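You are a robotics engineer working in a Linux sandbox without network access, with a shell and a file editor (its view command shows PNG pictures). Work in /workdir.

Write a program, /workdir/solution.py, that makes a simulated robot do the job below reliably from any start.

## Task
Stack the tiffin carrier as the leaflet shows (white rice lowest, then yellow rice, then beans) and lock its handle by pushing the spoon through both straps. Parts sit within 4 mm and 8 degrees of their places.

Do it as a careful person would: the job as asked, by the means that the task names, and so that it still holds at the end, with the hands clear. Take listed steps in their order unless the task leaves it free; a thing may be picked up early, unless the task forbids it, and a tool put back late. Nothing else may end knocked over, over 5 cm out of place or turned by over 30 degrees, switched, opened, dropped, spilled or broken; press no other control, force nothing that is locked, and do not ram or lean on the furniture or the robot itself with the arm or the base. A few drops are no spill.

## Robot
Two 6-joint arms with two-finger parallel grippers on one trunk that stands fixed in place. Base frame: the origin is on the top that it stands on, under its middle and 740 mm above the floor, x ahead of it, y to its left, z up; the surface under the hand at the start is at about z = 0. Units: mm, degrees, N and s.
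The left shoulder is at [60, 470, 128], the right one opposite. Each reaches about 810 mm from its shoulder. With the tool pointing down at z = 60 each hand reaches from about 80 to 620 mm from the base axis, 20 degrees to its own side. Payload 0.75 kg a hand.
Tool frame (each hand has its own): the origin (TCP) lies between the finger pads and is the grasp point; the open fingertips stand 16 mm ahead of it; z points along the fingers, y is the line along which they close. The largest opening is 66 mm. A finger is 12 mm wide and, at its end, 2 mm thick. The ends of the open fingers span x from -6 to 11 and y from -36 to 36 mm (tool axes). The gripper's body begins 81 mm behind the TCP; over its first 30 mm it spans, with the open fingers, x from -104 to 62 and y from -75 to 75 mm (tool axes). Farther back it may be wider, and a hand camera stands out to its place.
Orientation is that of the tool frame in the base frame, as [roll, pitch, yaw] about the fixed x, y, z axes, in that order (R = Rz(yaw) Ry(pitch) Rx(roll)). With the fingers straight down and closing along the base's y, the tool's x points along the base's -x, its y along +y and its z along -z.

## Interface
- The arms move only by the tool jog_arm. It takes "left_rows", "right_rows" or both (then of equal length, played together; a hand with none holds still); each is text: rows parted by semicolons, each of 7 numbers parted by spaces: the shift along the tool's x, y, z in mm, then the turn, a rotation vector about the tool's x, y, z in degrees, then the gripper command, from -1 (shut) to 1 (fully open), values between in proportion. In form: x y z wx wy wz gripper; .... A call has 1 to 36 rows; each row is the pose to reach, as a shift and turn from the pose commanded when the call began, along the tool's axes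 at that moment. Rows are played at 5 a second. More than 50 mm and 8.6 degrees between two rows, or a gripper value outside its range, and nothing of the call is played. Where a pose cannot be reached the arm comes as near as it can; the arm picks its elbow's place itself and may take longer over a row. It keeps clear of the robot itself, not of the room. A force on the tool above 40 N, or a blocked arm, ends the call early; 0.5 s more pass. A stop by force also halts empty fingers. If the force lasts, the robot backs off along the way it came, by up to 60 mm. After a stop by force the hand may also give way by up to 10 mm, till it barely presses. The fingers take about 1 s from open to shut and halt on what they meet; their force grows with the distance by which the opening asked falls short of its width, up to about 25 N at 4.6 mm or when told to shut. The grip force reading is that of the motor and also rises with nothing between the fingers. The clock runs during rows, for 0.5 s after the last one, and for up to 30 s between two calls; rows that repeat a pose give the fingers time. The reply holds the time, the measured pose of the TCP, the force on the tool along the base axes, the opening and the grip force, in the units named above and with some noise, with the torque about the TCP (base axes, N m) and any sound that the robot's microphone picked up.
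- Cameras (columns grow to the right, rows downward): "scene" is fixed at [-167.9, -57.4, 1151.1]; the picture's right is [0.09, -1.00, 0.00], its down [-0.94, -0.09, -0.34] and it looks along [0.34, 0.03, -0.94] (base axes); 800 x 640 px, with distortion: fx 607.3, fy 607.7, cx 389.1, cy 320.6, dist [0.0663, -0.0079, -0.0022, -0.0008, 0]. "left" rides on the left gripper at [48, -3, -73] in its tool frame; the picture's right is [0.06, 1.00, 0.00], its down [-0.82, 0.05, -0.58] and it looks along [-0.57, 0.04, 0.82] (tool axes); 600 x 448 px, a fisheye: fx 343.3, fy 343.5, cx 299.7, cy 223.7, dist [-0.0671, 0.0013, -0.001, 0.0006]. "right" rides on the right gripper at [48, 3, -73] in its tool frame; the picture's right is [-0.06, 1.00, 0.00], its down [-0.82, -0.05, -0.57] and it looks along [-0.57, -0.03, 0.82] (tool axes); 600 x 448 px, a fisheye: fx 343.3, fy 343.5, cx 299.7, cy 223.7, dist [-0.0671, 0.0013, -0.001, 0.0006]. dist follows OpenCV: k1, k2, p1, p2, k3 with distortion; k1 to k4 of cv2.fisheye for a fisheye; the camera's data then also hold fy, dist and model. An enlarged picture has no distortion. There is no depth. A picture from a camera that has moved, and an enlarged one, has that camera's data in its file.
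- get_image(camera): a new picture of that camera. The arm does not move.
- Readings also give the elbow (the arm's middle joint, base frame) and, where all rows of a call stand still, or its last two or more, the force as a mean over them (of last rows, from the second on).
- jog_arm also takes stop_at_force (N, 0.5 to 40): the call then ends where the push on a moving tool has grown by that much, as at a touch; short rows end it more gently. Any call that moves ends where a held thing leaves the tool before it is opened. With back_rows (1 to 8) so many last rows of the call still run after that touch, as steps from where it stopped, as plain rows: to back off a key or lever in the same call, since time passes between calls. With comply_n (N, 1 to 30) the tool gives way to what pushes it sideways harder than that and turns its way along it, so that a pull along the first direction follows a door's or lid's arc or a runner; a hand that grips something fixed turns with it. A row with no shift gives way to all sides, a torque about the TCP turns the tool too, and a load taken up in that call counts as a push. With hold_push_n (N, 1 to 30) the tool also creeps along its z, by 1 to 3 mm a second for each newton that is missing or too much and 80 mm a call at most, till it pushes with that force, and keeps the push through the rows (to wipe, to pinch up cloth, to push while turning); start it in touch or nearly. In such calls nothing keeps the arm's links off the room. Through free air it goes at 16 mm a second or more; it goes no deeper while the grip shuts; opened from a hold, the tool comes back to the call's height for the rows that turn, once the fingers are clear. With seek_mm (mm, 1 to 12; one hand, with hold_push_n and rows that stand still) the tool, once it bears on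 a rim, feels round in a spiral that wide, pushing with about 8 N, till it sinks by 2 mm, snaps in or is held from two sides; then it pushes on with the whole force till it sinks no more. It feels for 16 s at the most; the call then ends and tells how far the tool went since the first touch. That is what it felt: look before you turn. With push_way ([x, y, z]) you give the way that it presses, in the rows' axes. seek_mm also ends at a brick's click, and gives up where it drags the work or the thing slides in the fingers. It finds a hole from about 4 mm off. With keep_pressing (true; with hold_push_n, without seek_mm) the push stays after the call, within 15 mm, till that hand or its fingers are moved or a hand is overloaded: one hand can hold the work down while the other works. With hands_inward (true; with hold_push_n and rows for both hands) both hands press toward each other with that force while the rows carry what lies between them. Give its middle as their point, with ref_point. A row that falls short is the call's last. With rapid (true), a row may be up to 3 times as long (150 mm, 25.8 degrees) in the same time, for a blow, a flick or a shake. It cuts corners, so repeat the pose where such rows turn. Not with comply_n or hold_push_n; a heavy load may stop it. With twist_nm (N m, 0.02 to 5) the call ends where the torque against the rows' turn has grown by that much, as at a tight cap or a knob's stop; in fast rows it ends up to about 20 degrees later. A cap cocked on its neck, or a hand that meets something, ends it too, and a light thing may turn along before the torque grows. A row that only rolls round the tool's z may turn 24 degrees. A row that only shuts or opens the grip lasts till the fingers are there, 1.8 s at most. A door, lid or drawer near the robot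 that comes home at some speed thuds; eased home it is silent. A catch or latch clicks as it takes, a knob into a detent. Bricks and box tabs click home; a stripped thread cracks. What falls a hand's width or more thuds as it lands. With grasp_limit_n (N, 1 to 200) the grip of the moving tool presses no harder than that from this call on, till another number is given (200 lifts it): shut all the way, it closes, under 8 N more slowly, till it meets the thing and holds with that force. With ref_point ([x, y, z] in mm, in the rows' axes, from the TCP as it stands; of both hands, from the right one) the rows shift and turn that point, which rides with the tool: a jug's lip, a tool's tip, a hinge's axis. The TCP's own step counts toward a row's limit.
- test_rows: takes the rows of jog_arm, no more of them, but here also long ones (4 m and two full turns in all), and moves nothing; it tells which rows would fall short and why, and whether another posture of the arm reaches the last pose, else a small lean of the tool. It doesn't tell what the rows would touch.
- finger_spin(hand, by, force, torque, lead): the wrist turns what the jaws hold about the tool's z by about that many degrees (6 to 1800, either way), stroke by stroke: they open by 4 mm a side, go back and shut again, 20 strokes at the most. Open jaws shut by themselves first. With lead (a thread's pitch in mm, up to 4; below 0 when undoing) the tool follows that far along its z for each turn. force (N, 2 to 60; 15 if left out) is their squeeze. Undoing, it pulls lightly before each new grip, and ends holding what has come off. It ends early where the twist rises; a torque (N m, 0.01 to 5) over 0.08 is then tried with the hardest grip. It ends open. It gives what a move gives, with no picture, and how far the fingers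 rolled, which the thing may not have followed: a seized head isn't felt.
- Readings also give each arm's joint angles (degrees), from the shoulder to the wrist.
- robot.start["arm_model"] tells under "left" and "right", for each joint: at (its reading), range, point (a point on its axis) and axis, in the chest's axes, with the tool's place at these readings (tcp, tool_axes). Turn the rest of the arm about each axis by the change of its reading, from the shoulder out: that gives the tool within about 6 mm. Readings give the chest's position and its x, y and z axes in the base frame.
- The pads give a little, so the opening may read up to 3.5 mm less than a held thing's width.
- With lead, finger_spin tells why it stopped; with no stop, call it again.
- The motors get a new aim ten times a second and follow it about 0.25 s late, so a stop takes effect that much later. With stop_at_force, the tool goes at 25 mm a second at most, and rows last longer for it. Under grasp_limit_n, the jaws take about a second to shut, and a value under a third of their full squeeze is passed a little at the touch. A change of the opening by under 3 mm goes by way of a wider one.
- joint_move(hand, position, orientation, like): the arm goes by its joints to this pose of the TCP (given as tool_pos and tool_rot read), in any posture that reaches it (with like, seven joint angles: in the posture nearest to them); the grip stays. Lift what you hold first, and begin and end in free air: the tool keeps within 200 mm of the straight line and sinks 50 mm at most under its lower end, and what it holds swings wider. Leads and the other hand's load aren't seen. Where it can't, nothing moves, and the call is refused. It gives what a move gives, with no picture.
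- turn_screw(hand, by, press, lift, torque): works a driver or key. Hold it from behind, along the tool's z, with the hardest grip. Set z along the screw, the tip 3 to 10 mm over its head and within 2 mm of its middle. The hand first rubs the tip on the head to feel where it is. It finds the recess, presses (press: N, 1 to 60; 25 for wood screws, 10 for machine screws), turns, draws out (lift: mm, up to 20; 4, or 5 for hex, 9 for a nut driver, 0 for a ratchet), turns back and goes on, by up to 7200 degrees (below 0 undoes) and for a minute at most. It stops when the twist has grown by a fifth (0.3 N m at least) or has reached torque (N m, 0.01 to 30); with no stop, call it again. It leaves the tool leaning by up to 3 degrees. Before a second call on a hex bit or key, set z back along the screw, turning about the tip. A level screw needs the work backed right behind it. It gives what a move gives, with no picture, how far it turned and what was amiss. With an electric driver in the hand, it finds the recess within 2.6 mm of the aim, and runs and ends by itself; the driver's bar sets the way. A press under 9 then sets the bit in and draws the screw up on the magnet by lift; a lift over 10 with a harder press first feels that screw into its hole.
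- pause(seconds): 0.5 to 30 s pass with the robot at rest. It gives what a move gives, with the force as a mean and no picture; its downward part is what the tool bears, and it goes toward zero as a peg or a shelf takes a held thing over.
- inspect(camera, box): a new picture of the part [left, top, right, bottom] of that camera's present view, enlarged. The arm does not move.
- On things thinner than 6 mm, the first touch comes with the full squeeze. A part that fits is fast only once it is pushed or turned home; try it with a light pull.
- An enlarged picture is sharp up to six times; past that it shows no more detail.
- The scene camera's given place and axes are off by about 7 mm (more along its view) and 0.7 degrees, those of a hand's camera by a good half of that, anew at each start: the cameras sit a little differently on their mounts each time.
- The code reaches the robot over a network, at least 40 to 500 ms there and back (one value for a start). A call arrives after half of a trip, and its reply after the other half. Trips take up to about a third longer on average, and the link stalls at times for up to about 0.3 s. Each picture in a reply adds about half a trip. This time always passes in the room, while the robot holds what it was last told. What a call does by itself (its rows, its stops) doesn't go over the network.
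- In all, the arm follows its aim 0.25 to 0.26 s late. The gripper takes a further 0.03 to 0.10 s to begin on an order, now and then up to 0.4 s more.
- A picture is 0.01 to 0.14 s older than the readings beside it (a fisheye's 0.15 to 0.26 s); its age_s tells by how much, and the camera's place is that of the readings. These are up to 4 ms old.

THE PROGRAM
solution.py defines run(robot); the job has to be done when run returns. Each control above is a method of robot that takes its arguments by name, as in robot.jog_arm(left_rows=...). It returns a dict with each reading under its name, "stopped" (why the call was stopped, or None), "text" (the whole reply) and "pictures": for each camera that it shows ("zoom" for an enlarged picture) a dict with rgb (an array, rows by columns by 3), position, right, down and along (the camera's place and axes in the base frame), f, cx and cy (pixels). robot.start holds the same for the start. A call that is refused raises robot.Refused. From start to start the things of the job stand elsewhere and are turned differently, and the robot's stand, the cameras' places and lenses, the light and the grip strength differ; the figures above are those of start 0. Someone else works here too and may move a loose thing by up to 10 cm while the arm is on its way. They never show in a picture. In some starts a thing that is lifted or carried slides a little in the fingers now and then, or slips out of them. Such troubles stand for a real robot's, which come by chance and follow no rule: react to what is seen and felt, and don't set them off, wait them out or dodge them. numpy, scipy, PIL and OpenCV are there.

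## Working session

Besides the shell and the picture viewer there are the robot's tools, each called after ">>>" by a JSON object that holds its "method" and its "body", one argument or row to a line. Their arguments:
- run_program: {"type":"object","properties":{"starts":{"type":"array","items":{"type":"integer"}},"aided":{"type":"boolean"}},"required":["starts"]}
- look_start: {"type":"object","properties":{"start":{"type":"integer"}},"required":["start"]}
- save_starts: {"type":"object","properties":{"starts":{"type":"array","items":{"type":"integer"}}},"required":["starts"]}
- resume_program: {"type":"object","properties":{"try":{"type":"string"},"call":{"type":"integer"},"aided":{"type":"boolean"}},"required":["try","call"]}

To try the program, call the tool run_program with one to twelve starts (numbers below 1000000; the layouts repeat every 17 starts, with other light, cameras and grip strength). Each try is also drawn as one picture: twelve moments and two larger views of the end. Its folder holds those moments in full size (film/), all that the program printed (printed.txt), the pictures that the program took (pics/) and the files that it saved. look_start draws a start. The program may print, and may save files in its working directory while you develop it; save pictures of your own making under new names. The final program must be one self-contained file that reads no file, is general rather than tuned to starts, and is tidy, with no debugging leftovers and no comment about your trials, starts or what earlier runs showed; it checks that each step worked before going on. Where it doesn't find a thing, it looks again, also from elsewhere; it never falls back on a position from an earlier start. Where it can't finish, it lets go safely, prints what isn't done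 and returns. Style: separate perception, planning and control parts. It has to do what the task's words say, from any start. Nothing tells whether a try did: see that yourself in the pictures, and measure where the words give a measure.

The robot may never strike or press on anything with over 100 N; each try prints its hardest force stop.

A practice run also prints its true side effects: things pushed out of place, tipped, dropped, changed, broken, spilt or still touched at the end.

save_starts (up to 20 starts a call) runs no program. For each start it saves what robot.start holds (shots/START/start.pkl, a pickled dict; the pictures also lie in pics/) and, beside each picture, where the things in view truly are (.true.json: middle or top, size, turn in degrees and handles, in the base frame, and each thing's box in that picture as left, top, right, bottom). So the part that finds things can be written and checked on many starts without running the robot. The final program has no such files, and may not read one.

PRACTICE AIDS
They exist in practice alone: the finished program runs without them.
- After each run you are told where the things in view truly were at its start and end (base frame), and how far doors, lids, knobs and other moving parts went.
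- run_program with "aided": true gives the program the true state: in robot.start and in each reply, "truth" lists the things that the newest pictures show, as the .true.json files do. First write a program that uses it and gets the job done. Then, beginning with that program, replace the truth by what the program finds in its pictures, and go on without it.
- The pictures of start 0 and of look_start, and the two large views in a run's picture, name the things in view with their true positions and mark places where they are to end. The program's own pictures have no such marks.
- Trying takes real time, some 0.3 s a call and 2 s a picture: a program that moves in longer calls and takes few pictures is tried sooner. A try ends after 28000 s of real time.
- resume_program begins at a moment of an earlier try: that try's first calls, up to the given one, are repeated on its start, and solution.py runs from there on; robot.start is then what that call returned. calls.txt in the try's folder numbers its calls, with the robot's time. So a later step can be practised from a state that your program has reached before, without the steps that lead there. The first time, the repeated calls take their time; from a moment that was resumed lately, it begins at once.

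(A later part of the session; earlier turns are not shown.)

```bash
cd /workdir; ls; wc -l src/*.py; cat build.sh; cat src/00_head.py src/10_geom.py src/20_things.py
```

```text
build.sh
dev
pics
runs
shots
solution.py
src
src_017
src_018
src_019
src_020
src_021
src_024
start0
    38 src/00_head.py
   192 src/10_geom.py
   217 src/20_things.py
    61 src/25_kin.py
   205 src/30_fit.py
   253 src/40_room.py
   209 src/50_find.py
   335 src/60_plan.py
   137 src/70_arm.py
    88 src/75_bench.py
   553 src/80_job.py
  2288 total
#!/bin/sh
cd /workdir; cat src/*.py > solution.py; [ "$1" = final ] || cat dev/suffix.py >> solution.py; [ "$1" != faults ] || cat dev/faults.py >> solution.py; python3 -c "exec(open('solution.py').read())"; wc -l solution.py
"""Stack a tiffin carrier and lock its handle with the spoon.

Parts of the program:
  geometry    poses, twists and the shapes of the things
  perception  pictures, edge fitting and a filter that keeps the room's state
  planning    arm kinematics, clearances, grasps and viewpoints
  control     arm motion, picking, threading and the job itself

Lengths are in mm, angles in degrees unless a name says otherwise.
"""
import contextlib
import copy
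import functools
import itertools

import cv2
import numpy as np
from scipy.sparse.csgraph import dijkstra
from scipy.spatial import ConvexHull
from scipy.spatial.transform import Rotation

X, Y, Z = np.eye(3)
HANDS = ("left", "right")
FAR = 45.0


class Trouble(Exception):
    """A step did not work out."""


class NoWay(Trouble):
    """An arm cannot get to where it should."""


class Lost(Trouble):
    """A thing is nowhere to be seen."""


# ----------------------------------------------------------------------------
# Geometry
# ----------------------------------------------------------------------------

def pose(rotation=None, position=(0, 0, 0)):
    T = np.eye(4)
    if rotation is not None:
        T[:3, :3] = rotation
    T[:3, 3] = position
    return T


def shift(x, y, z):
    return pose(None, (x, y, z))


def turn(axis, degrees):
    x, y, z = axis
    K = np.array([[0, -z, y], [z, 0, -x], [-y, x, 0]])
    a = np.radians(degrees)
    return pose(np.eye(3) + np.sin(a) * K + (1 - np.cos(a)) * K @ K)


def standing(x, y, yaw, z=0.0):
    return shift(x, y, z) @ turn(Z, yaw)


def inverse(T):
    return pose(T[:3, :3].T, -T[:3, :3].T @ T[:3, 3])


def apply(T, points):
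    return np.asarray(points, float) @ T[:3, :3].T + T[:3, 3]


def from_step(step):
    """Pose of a step: a shift followed by a rotation vector in degrees."""
    return pose(Rotation.from_rotvec(step[3:], degrees=True).as_matrix(), step[:3])


def to_step(T):
    return np.r_[T[:3, 3], Rotation.from_matrix(T[:3, :3]).as_rotvec(degrees=True)]


def carry_step(T):
    """Matrix that takes a small step in frame T to the same step in T's parent."""
    R = T[:3, :3]
    A = np.zeros((6, 6))
    A[:3, :3] = A[3:, 3:] = R
    A[:3, 3:] = np.cross(T[:3, 3], R.T).T * np.radians(1)
    return A


def unit(v):
    v = np.asarray(v, float)
    return v / (np.linalg.norm(v, axis=-1, keepdims=True) + 1e-12)


def norm(v):
    return float(np.linalg.norm(v))


def heading(v):
    return float(np.degrees(np.arctan2(v[1], v[0])))


def wrap(angle, period=360.0):
    return (angle + period / 2) % period - period / 2


def tilt_of(T):
    return float(np.degrees(np.arccos(np.clip(T[2, 2], -1, 1))))


def box_corners(x, y, z):
    return np.array(list(itertools.product(x, y, z)), float)


def ring(radius, z, count=24):
    a = np.arange(count) * 2 * np.pi / count
    return np.c_[radius * np.cos(a), radius * np.sin(a), np.full(count, float(z))]


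class Shape:
    """A rigid body as visible edges and as convex solids that hide and collide."""

    def __init__(self):
        self.points = np.zeros((0, 3))
        self.tangents = np.zeros((0, 3))
        self.rods = []
        self.solids = []
        self.skin = np.zeros((0, 3))
        self.low, self.high = np.full(3, np.inf), np.full(3, -np.inf)

    def _add(self, points, tangents):
        self.points = np.r_[self.points, points]
        self.tangents = np.r_[self.tangents, np.broadcast_to(unit(tangents), points.shape)]

    def path(self, corners, closed=False, spacing=3.0):
        corners = np.asarray(corners, float)
        ends = np.roll(corners, -1, 0) if closed else corners[1:]
        for a, b in zip(corners, ends):
            length = norm(b - a)
            count = int(max(length / spacing, min(length / 1.3, 6)) + 0.5) or 1
            self._add(a + np.outer((np.arange(count) + 0.5) / count, b - a), b - a)

    def oval(self, radius, z, x=0.0, width=None, spacing=3.0):
        width = width or radius
        count = int(max(np.pi * (radius + width) / spacing, 32))
        a = np.arange(count) * 2 * np.pi / count
        self._add(np.c_[x + radius * np.cos(a), width * np.sin(a), np.full(count, float(z))],
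                  np.c_[-radius * np.sin(a), width * np.cos(a), np.zeros(count)])

    def cut(self, outline, depth):
        """Edges of a flat outline drawn out along `depth`."""
        outline = np.asarray(outline, float)
        self.path(outline, closed=True)
        self.path(outline + depth, closed=True)
        for corner in outline:
            self.path([corner, corner + depth])

    def solid(self, corners):
        hull = ConvexHull(np.asarray(corners, float))
        planes = hull.equations
        self.solids.append(planes[np.unique(planes.round(3), axis=0, return_index=True)[1]])
        skin = [self.skin]
        for face in hull.points[hull.simplices]:
            for a, b in zip(face, np.roll(face, 1, 0)):
                skin.append(np.linspace(a, b, int(norm(b - a) / 12) + 2))
        skin = np.concatenate(skin)
        self.skin = skin[np.unique((skin / 6).round(), axis=0, return_index=True)[1]]
        self.low, self.high = np.minimum(self.low, hull.min_bound), np.maximum(self.high, hull.max_bound)

    def block(self, x, y, z):
        self.solid(box_corners(x, y, z))

    def rod(self, a, b, radius):
        """A cylinder: its outline depends on where it is seen from."""
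        a, b = np.array(a, float), np.array(b, float)
        self.rods.append((a, b, radius))
        along = unit(b - a)
        side = unit(np.cross(along, X if abs(along[0]) < 0.9 else Y))
        section = ring(radius, 0, 24 if radius > 5 else 6) @ np.array([side, np.cross(along, side), along])
        self.solid(np.r_[a + section, b + section])

    def edges(self, eye):
        """Edge points and their directions, for an eye in the shape's frame."""
        points, tangents = [self.points], [self.tangents]
        for a, b, radius in self.rods:
            along = unit(b - a)
            away = eye - a - along * ((eye - a) @ along)
            cosine = radius / norm(away)
            if cosine < 0.98:
                count = int(norm(b - a) / 2.5) + 1
                spine = a + np.outer((np.arange(count) + 0.5) / count, b - a) + radius * cosine * unit(away)
                side = radius * np.sqrt(1 - cosine ** 2) * np.cross(along, unit(away))
                points += [spine + side, spine - side]
                tangents.append(np.tile(along, (2 * count, 1)))
        return np.concatenate(points), np.concatenate(tangents)

    def hides(self, eye, points, margin):
        """Which sight lines pass through a solid grown by `margin`."""
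        hidden = np.zeros(len(points), bool)
        for planes in self.solids:
            at_eye = planes[:, :3] @ eye + planes[:, 3] - margin
            rate = (points - eye) @ planes[:, :3].T
            rate[np.abs(rate) < 1e-9] = 1e-9
            crossing = -at_eye / rate
            enter = np.where(rate < 0, crossing, 0).max(1, initial=0)
            leave = np.where(rate > 0, crossing, 1).min(1, initial=1)
            hidden |= enter < leave
        return hidden

    def gap(self, points):
        """About how far the nearest of the points is from the solids, up to FAR."""
        points = points[((points > self.low - FAR) & (points < self.high + FAR)).all(1)]
        if not len(points):
            return FAR
        return min([FAR] + [(points @ p[:, :3].T + p[:, 3]).max(1).min() for p in self.solids])


def clearance(bodies, others):
    """Least distance, up to FAR, between two lists of (shape, pose)."""
    least = FAR
    for (a, A), (b, B) in itertools.product(bodies, others):
        between = inverse(A) @ B
        apart = norm(apply(between, b.low + b.high) + between[:3, 3] - a.low - a.high) / 2
        if apart < (norm(a.high - a.low) + norm(b.high - b.low)) / 2 + least:
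            least = min(least, a.gap(apply(between, b.skin)), b.gap(apply(inverse(between), a.skin)))
    return least


# ----------------------------------------------------------------------------
# Geometry: the things and the robot
# ----------------------------------------------------------------------------

STRAP_TOP = 185.0
STRAP_IN, STRAP_OUT = 55.0, 57.5
HOLE_LOW, HOLE_HIGH = 168.0, 174.0
LOOP_DROP = 16.9      # underside of a tier's loops, below its rim
PLATE_END = 66.0
ROLLER_Z = 50.3
SPOON_TIP, SPOON_STEM, SPOON_BOWL = -99.5, 41.0, 79.0
BOWL_WIDTHS = (24, 31)
SPOON_HOME = 13.0     # the spoon's middle, from the carrier's axis toward its bowl
SPOON_WAIT = 79.0     # its tip, from that axis, before it goes in
SPOON_REST = 23.5     # how far it is from home when the fingers on its stem come to the carrier
FINGERTIP = np.array([2.5, 0.0, 16.0])
EMPTY = 0.7           # jaws that shut further than this hold nothing


def frame_shape():
    s = Shape()
    s.oval(57.7, 0)
    s.oval(57.7, 3)
    s.solid(np.r_[ring(57.7, 0), ring(57.7, 3)])
    half = [(9, 3), (9, 177), (5, STRAP_TOP)]
    outline = half + [(-y, z) for y, z in half[::-1]]
    hole = [(5.6, HOLE_LOW), (5.6, HOLE_HIGH), (-5.6, HOLE_HIGH), (-5.6, HOLE_LOW)]
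    for k in (1, -1):
        x = (k * STRAP_IN, k * STRAP_OUT)
        for cut in (outline, hole):
            s.cut([(x[0], y, z) for y, z in cut], (x[1] - x[0]) * X)
        s.block(x, (-9, 9), (0, HOLE_LOW))
        s.block(x, (5.6, 9), (HOLE_LOW - 1, 177))
        s.block(x, (-9, -5.6), (HOLE_LOW - 1, 177))
        s.solid(np.r_[box_corners(x, (-9, 9), (HOLE_HIGH, 177)), box_corners(x, (-5, 5), (STRAP_TOP,))])
    return s


def tier_shape(height):
    s = Shape()
    s.oval(52, height)
    s.oval(50.3, height)
    s.oval(51.9, 4)
    s.rod((0, 0, 4), (0, 0, height), 51.9)
    s.solid(np.r_[ring(49, 0), ring(49, 4)])
    z = (height - LOOP_DROP, height - 8.1)
    for k in (1, -1):
        for x, y in ((62, 12.7), (59.7, 10.4)):
            root = np.sqrt(52 ** 2 - y ** 2)
            for level in z:
                s.path([(k * root, y, level), (k * x, y, level), (k * x, -y, level), (k * root, -y, level)])
            for side in (y, -y):
                s.path([(k * x, side, z[0]), (k * x, side, z[1])])
        s.block((k * 59.7, k * 62), (-12.7, 12.7), z)
        for m in (1, -1):
            s.block((k * 49, k * 62), (m * 10.4, m * 12.7), z)
    return s


def lid_shape():
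    s = Shape()
    for radius, z in ((53, 4.4), (53, 6.3), (11.8, 15.1), (11.8, 24)):
        s.oval(radius, z)
    s.rod((0, 0, 15.1), (0, 0, 24), 11.8)
    s.solid(np.r_[ring(53, 4.4), ring(53, 6.3), ring(12, 12)])
    return s


def handle_shape():
    s = Shape()
    s.cut([(PLATE_END, 17, 0), (PLATE_END, -17, 0), (-PLATE_END, -17, 0), (-PLATE_END, 17, 0)], 3 * Z)
    s.block((-53.5, 53.5), (-17, 17), (0, 3))
    s.rod((-30, 0, ROLLER_Z), (30, 0, ROLLER_Z), 7.7)
    for k in (1, -1):
        s.cut([(k * 53.5, 10.2, 0), (k * 59, 10.2, 0), (k * 59, -10.2, 0), (k * 53.5, -10.2, 0)], 3 * Z)
        s.block((k * 59, k * PLATE_END), (-17, 17), (0, 3))
        for m in (1, -1):
            s.block((k * 50, k * PLATE_END), (m * 10.2, m * 17), (0, 3))
            s.rod((k * 44, m * 14, 3), (k * 44, m * 14, 30.2), 1.6)
            s.rod((k * 44, m * 14, 30.2), (k * 39.6, m * 1.8, ROLLER_Z), 1.6)
    return s


def spoon_shape():
    """Only the tip and the bowl tell how far along the spoon lies, so their edges weigh more."""
    s = Shape()
    half = [(58, 4), (SPOON_TIP + 8.5, 4), (SPOON_TIP, 1.7)]
    top = np.array([(x, y, 0) for x, y in half + [(x, -y) for x, y in half[::-1]]], float)
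    for face in (top, top - 2 * Z):
        s.path(face[:2])
        s.path(face[1:-1], spacing=0.7)
        s.path(face[-2:])
    s.solid(np.r_[top, top - 2 * Z])
    s.oval(20.7, 0, x=SPOON_BOWL, width=14.25, spacing=0.9)
    s.solid(np.r_[ring(1, 0, 16) * (20.5, 14, 1), ring(1, -6, 8) * (6, 4, 1)] + SPOON_BOWL * X)
    return s


def boxes(*spans):
    s = Shape()
    for span in spans:
        s.block(*span)
    return s


def leaflet_shape():
    s = Shape()
    s.solid(np.r_[box_corners((-210, 210), (-100, 100), (0,)), box_corners((-210, 210), (35, 100), (268,))])
    return s


def stand_shape():
    """The mast, and the bases of both arms with the room round them that the arms refuse to enter."""
    s = Shape()
    s.solid(np.r_[ring(54, 0, 12), ring(54, 95, 12)])
    s.block((-120, 35), (-45, 45), (95, 600))
    for y in (470, -470):
        s.solid(np.r_[ring(118, 0, 16), ring(118, 88, 16), ring(88, 118, 16), ring(52, 150, 16)] + (60, y, 0))
    return s


@functools.lru_cache(maxsize=None)
def finger_shape(opening):
    s = Shape()
    for k in (1, -1):
        def at(*corners):
            return np.array([(x, k * (opening / 2 + 0.3 + y), z) for x, y, z in corners])

        s.path(at((-16.8, 4, -24), (-2.5, 0, 16), (7.6, 0, 16), (7.6, 1.5, 16), (13.9, 14.6, -14)), spacing=1.5)
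        s.solid(at((-2.5, 0, 16), (7.6, 0, 16), (-2.5, 1.5, 16), (7.6, 1.5, 16),
                   (-16.8, 4, -24), (16, 4, -24), (-14, 18, -24), (16, 18, -24)))
        s.solid(at(*box_corners((-16.8, 16), (4, 18), (-24,)), *box_corners((-25, 28), (5, 26), (-38, -52)),
                   *box_corners((-19, 19), (5, 26), (-70,))))
    return s


FRAME = frame_shape()
BLOCK = boxes(((-55, 55), (-25, 25), (0, 12)), ((-51.5, -41.5), (-25, 25), (12, 24)),
              ((43.5, 53.5), (-25, 25), (12, 24)))
LEAFLET = leaflet_shape()
PALM = boxes(((-20, 22), (-76, 76), (-98, -67)), ((-32, 32), (-45, 45), (-112, -81)),
             ((-104, -30), (-23, 23), (-137, -95)), ((30, 63), (-16, 16), (-112, -70)),
             ((-34, 32), (-32, 32), (-225, -97)))
FOREARM = boxes(((0, 300), (-36, 36), (-36, 36)))
UPPER_ARM = boxes(((-30, 30), (-50, 50), (150, 260)), ((-30, 95), (-55, 55), (260, 335)))
STAND = stand_shape()


def grasp(point, yaw, lean=0.0, roll=0.0):
    """Tool pose with the fingertips at `point`: camera toward `yaw`, fingers leaning that way."""
    return (shift(*point) @ turn(Z, yaw) @ turn(X, roll) @ turn(Y, -lean)
            @ pose(np.diag([-1.0, 1.0, -1.0])) @ shift(*-FINGERTIP))


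class Part:
    """One loose part: its shape, its height in the stack and the ways to hold it.

    `grips` are (cost, tool pose in the part's frame), and hold as well after any
    of the `turns`. `widths` bounds what the jaws meet and `opening` how wide they
    come to it. At the height `entry` the part begins to thread over the straps.
    """

    def __init__(self, name, shape, seat, entry, widths, opening, grips, turns=(0, 180), rest=np.eye(4)):
        self.name, self.shape, self.seat, self.entry, self.rest = name, shape, seat, entry, rest
        self.widths, self.opening, self.grips, self.turns = widths, opening, grips, turns


def tier_part(name, height, seat):
    grips = []
    for angle, side, lean in itertools.product(range(30, 151, 6), (90, -90), range(-40, 41, 8)):
        point = apply(turn(Z, angle), (51.1, 0, height - 17 + abs(lean) / 16))
        grips.append(((lean / 25) ** 2 + ((angle - 90) / 60) ** 2, grasp(point, angle + side, lean)))
    return Part(name, tier_shape(height), seat, STRAP_TOP + LOOP_DROP - height, (EMPTY, 5), 22, grips)


def lid_part():
    grips = [((lean / 25) ** 2, grasp((0, 0, 16), 0, lean) @ shift(0, 0, 2.2)) for lean in range(0, 41, 8)]
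    return Part("lid", lid_shape(), 140.6, STRAP_TOP - 4.4, (18.5, 26.5), 44, grips, turns=range(0, 360, 15))


def handle_tipped(angle):
    """The handle's pose when it is tipped over a long edge of its plate."""
    return turn(X, angle) @ shift(0, 17, -3 * (angle > 90))


def handle_part():
    """The grips from the side are for a handle that has toppled."""
    grips = [((lean / 25) ** 2 + (roll / 20) ** 2, grasp((0, 0, ROLLER_Z), 0, lean, roll) @ shift(0, 0, 14))
             for lean in range(-32, 33, 8) for roll in range(-40, 41, 8)]
    grips += [((lean / 25) ** 2 + ((roll - 89) / 12) ** 2, grasp((0, 0, ROLLER_Z), 0, lean, side * roll) @ shift(0, 0, 5))
              for lean in range(-30, 31, 15) for roll in (81, 89, 97) for side in (1, -1)]
    return Part("handle", handle_shape(), HOLE_LOW - 3, STRAP_TOP, (10.5, 18.5), 38, grips)


def spoon_part():
    """On its block the spoon can be taken deeper than on the table, where the fingertips touch.

    The grips away from SPOON_STEM are for a spoon that lies where that place is hard to get at.
    """
    kinds = [(0, SPOON_STEM, 9, range(-28, 29, 4)), (3, SPOON_STEM, 6, range(-40, 41, 4)),
             (4, 5, 6, range(-32, 33, 16)), (5, -35, 6, range(-32, 33, 16)), (16, SPOON_BOWL, 7, range(-32, 33, 8))]
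    grips = [(cost + ((lean - yaw / 22) / 30) ** 2 + (yaw == 0),
              grasp((x, 0, -1), yaw, lean) @ shift(0, 0, depth - abs(lean) / 25))
             for cost, x, depth, leans in kinds for yaw in (0, 180) for lean in leans]
    return Part("spoon", spoon_shape(), HOLE_LOW + 2, None, (5, 9.5), 44, grips, (0,), shift(0, 0, 4.8) @ turn(Y, -1.6))


def by_bowl(grip):
    return apply(grip, FINGERTIP)[0] > (SPOON_STEM + SPOON_BOWL) / 2


TIERS = [tier_part("white rice", 58, 3), tier_part("yellow rice", 50, 57), tier_part("beans", 42, 103)]
LID, HANDLE, SPOON = lid_part(), handle_part(), spoon_part()
PARTS = TIERS + [LID, HANDLE, SPOON]
SHAPES = {"frame": FRAME, "block": BLOCK, "leaflet": LEAFLET, **{part.name: part.shape for part in PARTS}}
```

```bash
cd /workdir; cat src/80_job.py
```

```text
# ----------------------------------------------------------------------------
# Control: handling one part
# ----------------------------------------------------------------------------

PUSHED = variance(4, 4, 0.5, 0.8, 0.8, 2.5)       # the carrier, when a part has caught on it
SETTLED = variance(1, 1, 1.5, 1.5, 1.5, 1.5)      # a part, when the fingers let go
SLID = variance(1, 0.3, 1, 0.5, 2, 0.5)           # a part between the pads, in the tool's axes
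SAGGED = variance(4, 1, 5, 7, 6, 2)               # a part that has slid to the fingertips
MOST_SLIDE = 6.0                                  # a part that has slid farther is set down and taken anew
CHECKPOINT = 135.0                                # from where a part that is let fall still misses the carrier
STRAP_TIPS = box_corners((-STRAP_OUT, STRAP_OUT), (-9, 9), (HOLE_LOW - 5, STRAP_TOP))


class Handling:
    """One hand's dealings with one part, while the other hand watches."""

    ASKEW = variance([0] * 6)                 # how far the part may lie from flat
    LODGED = variance(5, 5, 5, 6, 6, 6)       # how unsure its pose is when it has fallen into the carrier

    def __init__(self, bench, part, hand, spot):
        self.bench, self.room, self.eyes, self.arm = bench, bench.room, bench.eyes, bench.arms[hand]
        self.part, self.name, self.hand, self.watcher = part, part.name, hand, other(hand)
        self.spot = spot      # where the part can be put back
        self.home = None      # where it is to go, in the frame's axes
        self.start = None     # where it sets out for there
        self.planned = None   # the grip that it was to be taken with
        self.shoved = 0.0     # how far it has pushed the carrier
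        self.retreats = 0     # how often it was to be put back

    # Taking it

    def pick(self, transfer):
        tool = transfer.source.pose @ transfer.grip
        grip = self.planned = inverse(self.room.pose(self.name)) @ tool
        self.bench.park(self.watcher)
        self.bench.go(self.hand, tool @ shift(0, 0, -APPROACH), self.part.opening)
        self.room.loosen(self.name, self.ASKEW)
        self.sight(APPROACH)
        self.arm.slide(self.room.pose(self.name) @ grip @ shift(0, 0, -28))
        self.sight(28)
        self.close_on(grip)
        if self.way_out():
            self.withdraw()
        else:
            self.arm.lift(LIFT + 8, pace=5)
        self.check_hold()

    def sight(self, back):
        """See the part ahead of the open fingers, or draw back."""
        before = self.room.pose(self.name)
        seen = self.eyes.look(self.hand, [self.name], margin=20, jolts={self.name: level(before, MOVED)})
        drift = to_step(inverse(before) @ self.room.pose(self.name))
        if not seen or norm(drift[:3]) > 30 or (abs(drift[5]) > 12 and self.part is not LID):
            self.arm.slide(self.room.tool(self.hand) @ shift(0, 0, back - APPROACH))
            raise Trouble(f"the {self.name} is not where it was")

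    def widths(self, grip):
        return self.part.widths

    def close_on(self, grip):
        room, arm, name, hand = self.room, self.arm, self.name, self.hand
        tolerance = np.array([3.0, 2.0, 1.8, 2.0, 3.0, 3.0])
        arm.slide(room.pose(name) @ grip)
        for _ in range(3):
            self.sight(0)
            step = to_step(inverse(room.tool(hand)) @ room.pose(name) @ grip)
            if (np.abs(step) < tolerance).all() or arm.presses:
                break
            arm.nudge(room.tool(hand), step, tolerance)
        arm.ease()
        least, most = self.widths(grip)
        if not least < arm.set_jaws(0) < most:
            arm.set_jaws(self.part.opening)
            arm.slide(room.tool(hand) @ shift(0, 0, -APPROACH))
            raise Trouble(f"the fingers missed the {name}")
        room.hand_over(name, hand)
        aside = apply(room.poses[name] @ grip, FINGERTIP)[1]
        room.poses[name] = shift(0, -aside, 0) @ room.poses[name]    # the jaws centre what they shut on
        room.loosen(name, SETTLED)
        room.loosen((hand, "play"), Room.PLAY / 2)

    # Holding it

    def grip(self):
        return inverse(self.room.poses[self.name])

    def slid(self, size, spread=SLID):
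        return about(self.grip() @ shift(0, 0, 8), spread * size ** 2)

    def holds(self):
        return self.arm.load == self.name and self.room.opening[self.hand] > EMPTY

    def see_hold(self):
        """Look how the part lies in the fingers, and tell whether it was seen."""
        if not self.holds():
            raise Trouble(f"the {self.name} has left the hand")
        self.room.loosen(self.name, self.slid(0.2))
        return any(self.eyes.look(self.hand, [self.name], jolts={self.name: jolt})
                   for jolt in (self.slid(3), self.slid(1, SAGGED)))

    def check_hold(self):
        """Make sure that the part is still deep enough in the fingers to be carried on."""
        if not self.see_hold():
            raise Trouble(f"the {self.name} is not held as it should be")
        if (apply(inverse(self.grip()) @ self.planned, FINGERTIP) - FINGERTIP)[2] > MOST_SLIDE:
            raise Trouble(f"the {self.name} has slid toward the fingertips")

    def best_site(self, sites):
        return GripPlanner(self.part, self.room.things(but=[self.name])).site(self.hand, self.grip(), sites)

    def release(self, back):
        self.room.hand_over(self.name, None)
        self.arm.set_jaws(self.part.opening)
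        self.arm.unload()
        self.room.loosen(self.name, SETTLED)
        self.room.loosen((self.hand, "play"), Room.PLAY / 2)
        self.arm.slide(self.room.tool(self.hand) @ shift(0, 0, -back), pace=5)

    def set_down(self, spot):
        """Stand the held part on the table."""
        spot = self.best_site(table_sites(self.part, spot)).pose
        self.bench.go(self.hand, shift(0, 0, LIFT) @ spot @ self.grip())
        self.see_hold()
        self.arm.slide(shift(0, 0, 12) @ spot @ self.grip(), pace=5)
        self.arm.unload()
        sink = min(4, apply(spot @ self.grip(), FINGERTIP)[2] + 3)
        self.arm.slide(shift(0, 0, -sink) @ spot @ self.grip(), pace=2.5, touching=True)
        self.arm.ease()
        self.release(APPROACH)
        T = shift(*(self.room.pose(self.name) - spot)[:2, 3], 0) @ spot
        if tilt_of(T) > 10 and not toppled(T):
            T = standing(*T[:2, 3], heading(T[:3, 0]))
        self.room.put(self.name, T, level(T, variance(4, 4, 0.5, 0.7, 0.7, 3)))
        self.sight(APPROACH)

    # Steering it by sight, in the frame's axes

    def in_carrier(self):
        return inverse(self.room.pose("frame")) @ self.room.pose(self.name)

    def miss(self, goal, point=np.eye(4)):
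        """The step that would bring a point of the part to where it is with the part at its goal."""
        return to_step(inverse(self.in_carrier() @ point) @ goal @ point)

    def move(self, goal, **options):
        self.arm.slide(self.room.pose("frame") @ goal @ self.grip(), **options)

    def focus(self):
        return np.r_[self.room.skin(self.name), apply(self.room.pose("frame"), STRAP_TIPS)]

    def watch(self, own=True):
        """Look at the held part and the straps, with one or both cameras."""
        room, name = self.room, self.name
        if not self.holds():
            raise Trouble(f"the {name} has left the hand")
        room.loosen(name, self.slid(0.2))
        room.loosen("frame", PUSHED / 20 ** 2)
        names, jolts = [*room.stack()[-1:], "frame", name], {name: self.slid(3), "frame": PUSHED}
        seen = self.eyes.look(self.watcher, names, self.focus(), jolts=jolts)
        if own or name not in seen or "frame" not in seen:
            seen += self.eyes.look(self.hand, names[::-1], self.focus(), jolts=jolts)
        if not set(names[:-1]) & set(seen):
            raise Trouble("the frame is not to be seen")
        if not (name in seen or self.guided() or self.see_hold()):
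            raise Trouble(f"the {name} is not held as it should be")

    def guided(self):
        """Whether the carrier itself keeps the part on its way."""
        return False

    def steer(self, goal, tolerance, point=np.eye(4), tries=6, own=False):
        """Nudge the part till it is seen at the goal."""
        tolerance = np.array(tolerance, float)
        for attempt in range(tries + 1):
            self.watch(own or attempt == 0)
            step = self.miss(goal, point)
            if (np.abs(step) < tolerance * (1 + attempt / 10)).all():
                return True
            if attempt < tries:
                self.arm.nudge(self.room.pose(self.name) @ point, step, tolerance)
        return False

    # Bringing it to the carrier

    def post_watcher(self, site):
        """Bring the free hand to where its camera sees the part go in, from beside the straps."""
        frame = self.room.pose("frame")
        sweep = [arm_bodies(self.hand, joints(self.hand, T), self.part.opening) for T in site.tools(self.grip())]
        if self.part is SPOON:
            points = np.concatenate([apply(T, box_corners((SPOON_TIP, -50), (0,), (0,))) for T in site.way])
            height = 0.35
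        else:
            points = apply(frame, np.r_[ring(52, STRAP_TOP + 10, 8), ring(52, self.part.seat + 30, 8)])
            height = 0.5
        points = np.r_[points, apply(frame, STRAP_TIPS)]
        options = [(cost + 2.5 * (way @ frame[:3, 0]) ** 2 + 2 * abs(way[2] - height), T) for cost, T, way
                   in viewpoints(self.watcher, apply(frame, (0, 0, 165)), (250, 310, 380, 460), (20, 30, 42, 55))]
        self.bench.look_from(self.watcher, options, points, sweep[0] + sweep[-2],
                             sum(sweep, []) + [(self.part.shape, T) for T in site.way])

    def frame_stands(self, within=25):
        """Whether the watcher sees the frame about where it was."""
        room = self.room
        before = room.pose("frame")
        seen = self.eyes.look(self.watcher, ["frame", *room.stack()[-1:]], margin=25, jolts={"frame": MOVED})
        return "frame" in seen and norm(to_step(inverse(before) @ room.pose("frame"))) < within

    def line_up(self):
        """Bring the part before the carrier, and the watcher beside it."""
        for _ in range(4):
            site = self.best_site(carrier_sites(self.part, self.room.pose("frame")))
            self.home, self.start = (inverse(self.room.pose("frame")) @ T for T in (site.pose, site.way[0]))
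            self.post_watcher(site)
            if self.frame_stands():
                self.check_hold()
                post = self.room.tool(self.watcher)
                for short in (CHECKPOINT, 0):
                    self.bench.go(self.hand, self.room.pose("frame") @ self.start @ self.grip(), short=short)
                    self.check_hold()
                if not alike(post, self.room.tool(self.watcher)):
                    self.post_watcher(site)
                if self.frame_stands():
                    return
            self.bench.search("frame")
        raise Trouble("the frame does not stay in its place")

    def insert(self):
        self.line_up()
        self.enter()
        self.seat()
        self.settle()

    def settle(self):
        """Let go of the part, and take it anew till it is seen to stay in its place."""
        for _ in range(4):
            grip = self.regrip()
            if self.arm.load:
                self.release(BACK_OFF)
            if self.in_place():
                return self.rise()
            self.close_on(grip)
            self.seat()
        raise Trouble(f"the {self.name} does not come to its place")

    def in_place(self, fell=False):
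        """Look at the part in the carrier. If it was set down there and sits well, it goes with the frame."""
        room, name = self.room, self.name
        seen = sum((self.eyes.look(hand, ["frame", *room.stack()[-1:], name], self.focus(),
                                   jolts={name: SETTLED * 4, "frame": PUSHED}) for hand in (self.watcher, self.hand)), [])
        if name not in seen:
            raise Trouble(f"the {name} is not to be seen in the carrier")
        if self.part is LID and self.bench.finder.beans_show(self.watcher):
            raise Trouble("the lid does not cover the beans")
        if self.sits() and not fell:
            room.hand_over(name, "frame")
        return name in room.stack()

    def rise(self):
        self.arm.lift(max(STRAP_TOP + 25 - self.room.tool(self.hand)[2, 3], 15), pace=10)

    # After trouble

    def withdraw(self):
        """Draw the held part out of the carrier by strides, but let go of it if the carrier comes along."""
        room, strides = self.room, [np.eye(4)]
        for leg in self.way_out():
            strides += [shift(*leg * share) @ strides[-1] for share in np.linspace(0, 1, int(norm(leg) / 30) + 2)[1:]]
        if self.home is None:
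            self.post_watcher(Site([room.pose("frame") @ stride @ self.in_carrier() for stride in strides[::-1]], BACK_OFF))
        self.frame_stands()
        T = self.in_carrier()
        for stride in strides[1:]:
            tool = room.tool(self.hand)
            self.move(stride @ T, pace=5)
            if stride is not strides[-1] and not self.frame_stands(8):
                self.arm.slide(tool, pace=5)
                self.release(BACK_OFF)
                raise Trouble(f"the {self.name} catches in the carrier")

    def recover(self):
        """Get the hand clear and the part standing where it is known to be."""
        room, name = self.room, self.name
        self.retreats += 1
        if self.holds() and self.retreats <= 2:
            if self.way_out():
                self.withdraw()
            return self.set_down(self.spot)
        if self.holds():
            self.lower()
        fell = self.arm.load == name
        if fell:
            self.release(BACK_OFF)
        self.rise()
        T = room.pose(name)
        if norm(self.in_carrier()[:2, 3]) < 190 and T[2, 3] > 1:
            guesses = [(name, room.pose("frame") @ guess) for guess in self.lodgings()]
            if any(self.bench.finder.identify(hand, guesses, self.LODGED) for hand in (self.hand, self.watcher)):
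                with contextlib.suppress(Trouble):
                    return self.in_place(fell)
        room.put(name, standing(*T[:2, 3], heading(T[:3, 0])), MOVED)
        self.bench.search(name)

    def lower(self):
        """Bring the held part down on whatever is below it."""
        drop = self.room.skin(self.name)[:, 2].min()
        with contextlib.suppress(Trouble):
            self.arm.slide(shift(0, 0, -drop) @ self.room.tool(self.hand), pace=5, touching=True, stop_at_force=10)

    def abandon(self):
        """Let go of the part where it is safe."""
        while self.holds():
            with contextlib.suppress(Trouble):
                self.recover()


class Threading(Handling):
    """A tier, the lid or the handle goes down between and over the straps."""

    def at(self, z):
        return shift(0, 0, z - self.part.seat) @ self.home

    def tolerance(self, across, along, height, tilt, yaw):
        """For the lid any turn will do, and its axes are not those of the straps."""
        return (across, across, height, tilt, tilt, 90) if self.part is LID else (across, along, height, 1.3 * tilt, tilt, yaw)

    def thread(self):
        """Bring the part over the ends of the straps. If it lands on one, aim off by what it has drifted."""
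        entry, aside = self.part.entry, np.zeros(2)
        eyelets = shift(0, 0, STRAP_TOP - entry)
        for _ in range(6):
            above, below = (shift(*aside, 0) @ self.at(z) for z in (entry + 5, entry - 13))
            self.move(above, pace=4)
            self.steer(above, self.tolerance(0.9, 1.8, 2.5, 1.5, 1.8), eyelets)
            self.move(below, pace=3, touching=True)
            self.watch()
            if apply(self.in_carrier(), ring(56, 0))[:, 2].max() < entry - 4:
                return
            aside = np.clip(aside - 0.6 * (self.in_carrier() @ eyelets)[:2, 3], -2, 2)
        for hand in HANDS:
            self.room.loosen((hand, "offset"), Room.OFFSET)
        raise Trouble(f"the {self.name} does not go over the straps")

    def enter(self):
        entry, seat = self.part.entry, self.part.seat
        self.steer(self.at(STRAP_TOP + 9), self.tolerance(1.5, 3, 3.5, 1.5, 2.7))
        self.thread()
        for z in np.linspace(entry - 13, seat + 8, int((entry - seat + 20) / 42) + 1)[1:-1]:
            self.move(self.at(z), pace=5)
            self.steer(self.at(z), self.tolerance(1.5, 1.5, 5, 2, 2.7), tries=2)

    def seat(self):
        seat = self.part.seat
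        for _ in range(3):
            self.move(self.at(seat + 8), pace=5)
            self.steer(self.at(seat + 8), self.tolerance(1.2, 1.2, 4, 2, 2.7), tries=3)
            self.arm.unload()
            self.move(self.at(seat - 3), pace=2.5, touching=True)
            self.watch()
            if self.in_carrier()[2, 3] < seat + 2.5:
                return

    def regrip(self):
        return self.grip()

    def sits(self):
        T = self.in_carrier()
        return norm(T[:2, 3]) < 3.5 and abs(T[2, 3] - self.part.seat) < 1.8 and tilt_of(T) < 2

    def way_out(self):
        """The straight legs by which the part comes free of the carrier, if it is in there."""
        place = self.in_carrier()[:3, 3]
        return [(STRAP_TOP + 18 - place[2]) * Z] if norm(place[:2]) < 40 and place[2] < STRAP_TOP + 10 else []

    def lodgings(self):
        """Where the part may have come to rest in the carrier."""
        return [shift(0, 0, z) for z in np.arange(self.part.seat, STRAP_TOP + 5, 10)]


class Locking(Handling):
    """The spoon, held by its stem, goes through the holes of both straps, and is pushed home by its bowl."""

    ASKEW = variance(0, 0, 4, 1.5, 2, 0)
    LODGED = variance(8, 7, 3, 6, 4, 4)
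    TIP = shift(SPOON_TIP, 0, 0)
    STRIDE, END = 28.0, SPOON_TIP + SPOON_HOME

    def at(self, x, above=0.0):
        """The spoon's pose with its tip that far before the carrier's axis."""
        share = (x - self.END) / (SPOON_WAIT - self.END)
        return shift(0, 0, above) @ self.home @ from_step(share * to_step(inverse(self.home) @ self.start))

    def tip(self):
        """The tip, from the middle of the line through both holes."""
        return apply(shift(SPOON_HOME, 0, 0) @ inverse(self.home) @ self.in_carrier(), self.TIP[:3, 3])

    def on_line(self, across, above):
        return (np.abs(self.tip()[1:]) < (across, above)).all()

    def guided(self):
        return self.home is not None and self.tip()[0] < STRAP_IN - 10 and self.on_line(4, 3)

    def widths(self, grip):
        return BOWL_WIDTHS if by_bowl(grip) else self.part.widths

    def focus(self):
        skin = self.room.skin(self.name)
        return np.r_[skin[SPOON.shape.skin[:, 0] < 0], apply(self.room.pose("frame"), STRAP_TIPS)]

    def push(self, x, pace=3):
        """Move the tip on to x, and tell whether it got there with the carrier standing still."""
        top = apply(self.room.pose("frame"), (0, 0, HOLE_LOW))
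        self.move(self.at(x), pace=pace)
        self.watch()
        shove = norm(apply(self.room.pose("frame"), (0, 0, HOLE_LOW)) - top)
        if shove < 3.5:
            return self.tip()[0] < x + 5
        self.shoved += shove
        if self.shoved > 20:
            raise Trouble("the spoon pushes the carrier along")
        return False

    def aim(self, x, above=0.0, tries=5):
        return self.steer(self.at(x, above), (2.2, 1.5, 0.9 + above / 4, 6, 0.9, 1.2), self.TIP, tries, own=True)

    def mount_ledge(self):
        """Bring the tip from well above onto the end of the handle's plate, which lies before the first hole."""
        self.move(self.at(PLATE_END + 7, 4), pace=4)
        self.aim(PLATE_END + 7, 4)
        self.move(self.at(STRAP_OUT + 5, 4), pace=3)

    def pierce(self, face):
        """Bring the tip through the strap whose near side is at x = face."""
        for _ in range(8):
            if self.tip()[0] > PLATE_END or (face > 0 and self.tip()[2] < -3.5):
                self.mount_ledge()
            elif (self.aim(face + 4) or self.on_line(2.8, 2.3)) and self.push(face - 8) and self.on_line(5, 4):
                return
            else:
                self.move(self.at(face + 5, 1), pace=3)
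            self.watch()
        raise Trouble("the spoon does not go through the strap")

    def advance(self, x):
        """Slide the spoon on through the holes that it is in, a stride at a time."""
        for _ in range(10):
            goal = max(self.tip()[0] - self.STRIDE, x)
            if not self.push(goal, pace=4):
                self.aim(self.tip()[0] + 8, tries=3)
            elif goal == x:
                return
        raise Trouble("the spoon sticks")

    def enter(self):
        self.watch()
        self.pierce(STRAP_OUT)
        self.advance(-STRAP_IN + 8)
        self.pierce(-STRAP_IN)

    def seat(self):
        if by_bowl(self.grip()):
            self.advance(self.END)
            self.steer(self.at(self.END, -1), (1.2, 3, 3, 8, 3, 3))

    def regrip(self):
        return shift(*((SPOON_BOWL, 0, -8) - apply(self.planned, FINGERTIP))) @ self.planned

    def sits(self):
        return any((np.abs(self.miss(turn(Z, a) @ shift(SPOON_HOME, 0, SPOON.seat))) < (3, 3.5, 3.5, 15, 4, 4)).all()
                   for a in (0, 180))

    def way_out(self):
        T = self.in_carrier()
        tip, outward = apply(T, self.TIP[:3, 3]), unit(T[:3, 0] * [1, 1, 0])
        depth = STRAP_OUT + 5 - tip @ outward
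        back = T[:3, 0] * max(depth, 0) / (T[:3, 0] @ outward)
        inside = -14 < depth < 170 and abs(np.cross(outward, tip)[2]) < 40 and 35 < (tip + back)[2] < STRAP_TOP + 5
        return [back, 24 * outward + 8 * Z * (tilt_of(T) > 8)] if inside else []

    def lodgings(self):
        """The spoon may lie on the plate, hang in a hole, or stand on its bowl against a strap."""
        tips = [shift(x, 0, SPOON.seat) for x in range(-90, -19, 14)]
        tips += [shift(STRAP_OUT - 1, 0, HOLE_LOW + 4) @ turn(Y, angle) @ shift(-depth, 0, 0)
                 for angle in (22, 31, 40, 49) for depth in range(8, 110, 14)]
        tips += [shift(STRAP_OUT + 3, 0, 2 - 2 * SPOON_TIP * np.sin(np.radians(angle))) @ turn(Y, angle)
                 for angle in range(12, 58, 4)]
        return [turn(Z, 180 * (self.in_carrier()[0, 0] < 0)) @ tip @ inverse(self.TIP) for tip in tips]

    def recover(self):
        """A spoon that is through both straps stays there, and is taken anew by its bowl."""
        if self.home is not None and self.tip()[0] < -STRAP_OUT and self.on_line(8, 8):
            lying = self.home @ shift(self.tip()[0] - self.END, 0, -2)
            if self.arm.load:
                self.release(BACK_OFF)
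            self.frame_stands()
            lying = self.room.pose("frame") @ lying
            self.arm.slide(lying @ self.regrip() @ shift(0, 0, -45), pace=5)
            if self.bench.finder.identify(self.hand, [(self.name, lying)], self.LODGED):
                return self.settle()
        return super().recover()


# ----------------------------------------------------------------------------
# Control: the job
# ----------------------------------------------------------------------------

def add_part(bench, part):
    """Bring one part from the table into the carrier, by way of another spot if need be."""
    room, handling, failed, losses = bench.room, None, [], 0
    spot = room.pose(part.name)
    for _ in range(12):
        try:
            if handling:
                handling.recover()
            handling = None
            if part.name not in room.stack():
                T = room.pose(part.name)
                if T[2, 3] < 30 and (tilt_of(T) < 4 or toppled(T)):
                    spot = T
                transfer, last = GripPlanner(part, room.things(but=[part.name]), failed).next_transfer(
                    table_sites(part, T), carrier_sites(part, room.pose("frame")))
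                failed.append(transfer)
                handling = (Locking if part is SPOON else Threading)(bench, part, transfer.hand, spot)
                handling.pick(transfer)
                handling.insert() if last else handling.set_down(transfer.target.pose)
                handling = None
                failed.pop()
        except Trouble as trouble:
            print(f"Trouble with the {part.name}: {trouble}")
            losses += isinstance(trouble, Lost)
        if part.name in room.stack():
            return
        if losses == 2:
            break
    if handling:
        handling.abandon()
    raise Trouble(f"the {part.name} could not be brought into the carrier")


def run(robot):
    bench = Bench(robot)
    try:
        for hand in HANDS:
            bench.eyes.calibrate(hand)
        bench.survey(set(SHAPES) - {"block"})
        for part in PARTS:
            add_part(bench, part)
    except Trouble as trouble:
        print("Giving up:", trouble)
    for hand in HANDS:
        with contextlib.suppress(Trouble):
            bench.park(hand)
    missing = [part.name for part in PARTS if part.name not in bench.room.stack()]
    print("Not in the carrier: " + ", ".join(missing) if missing else "The carrier is stacked and locked.")
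```

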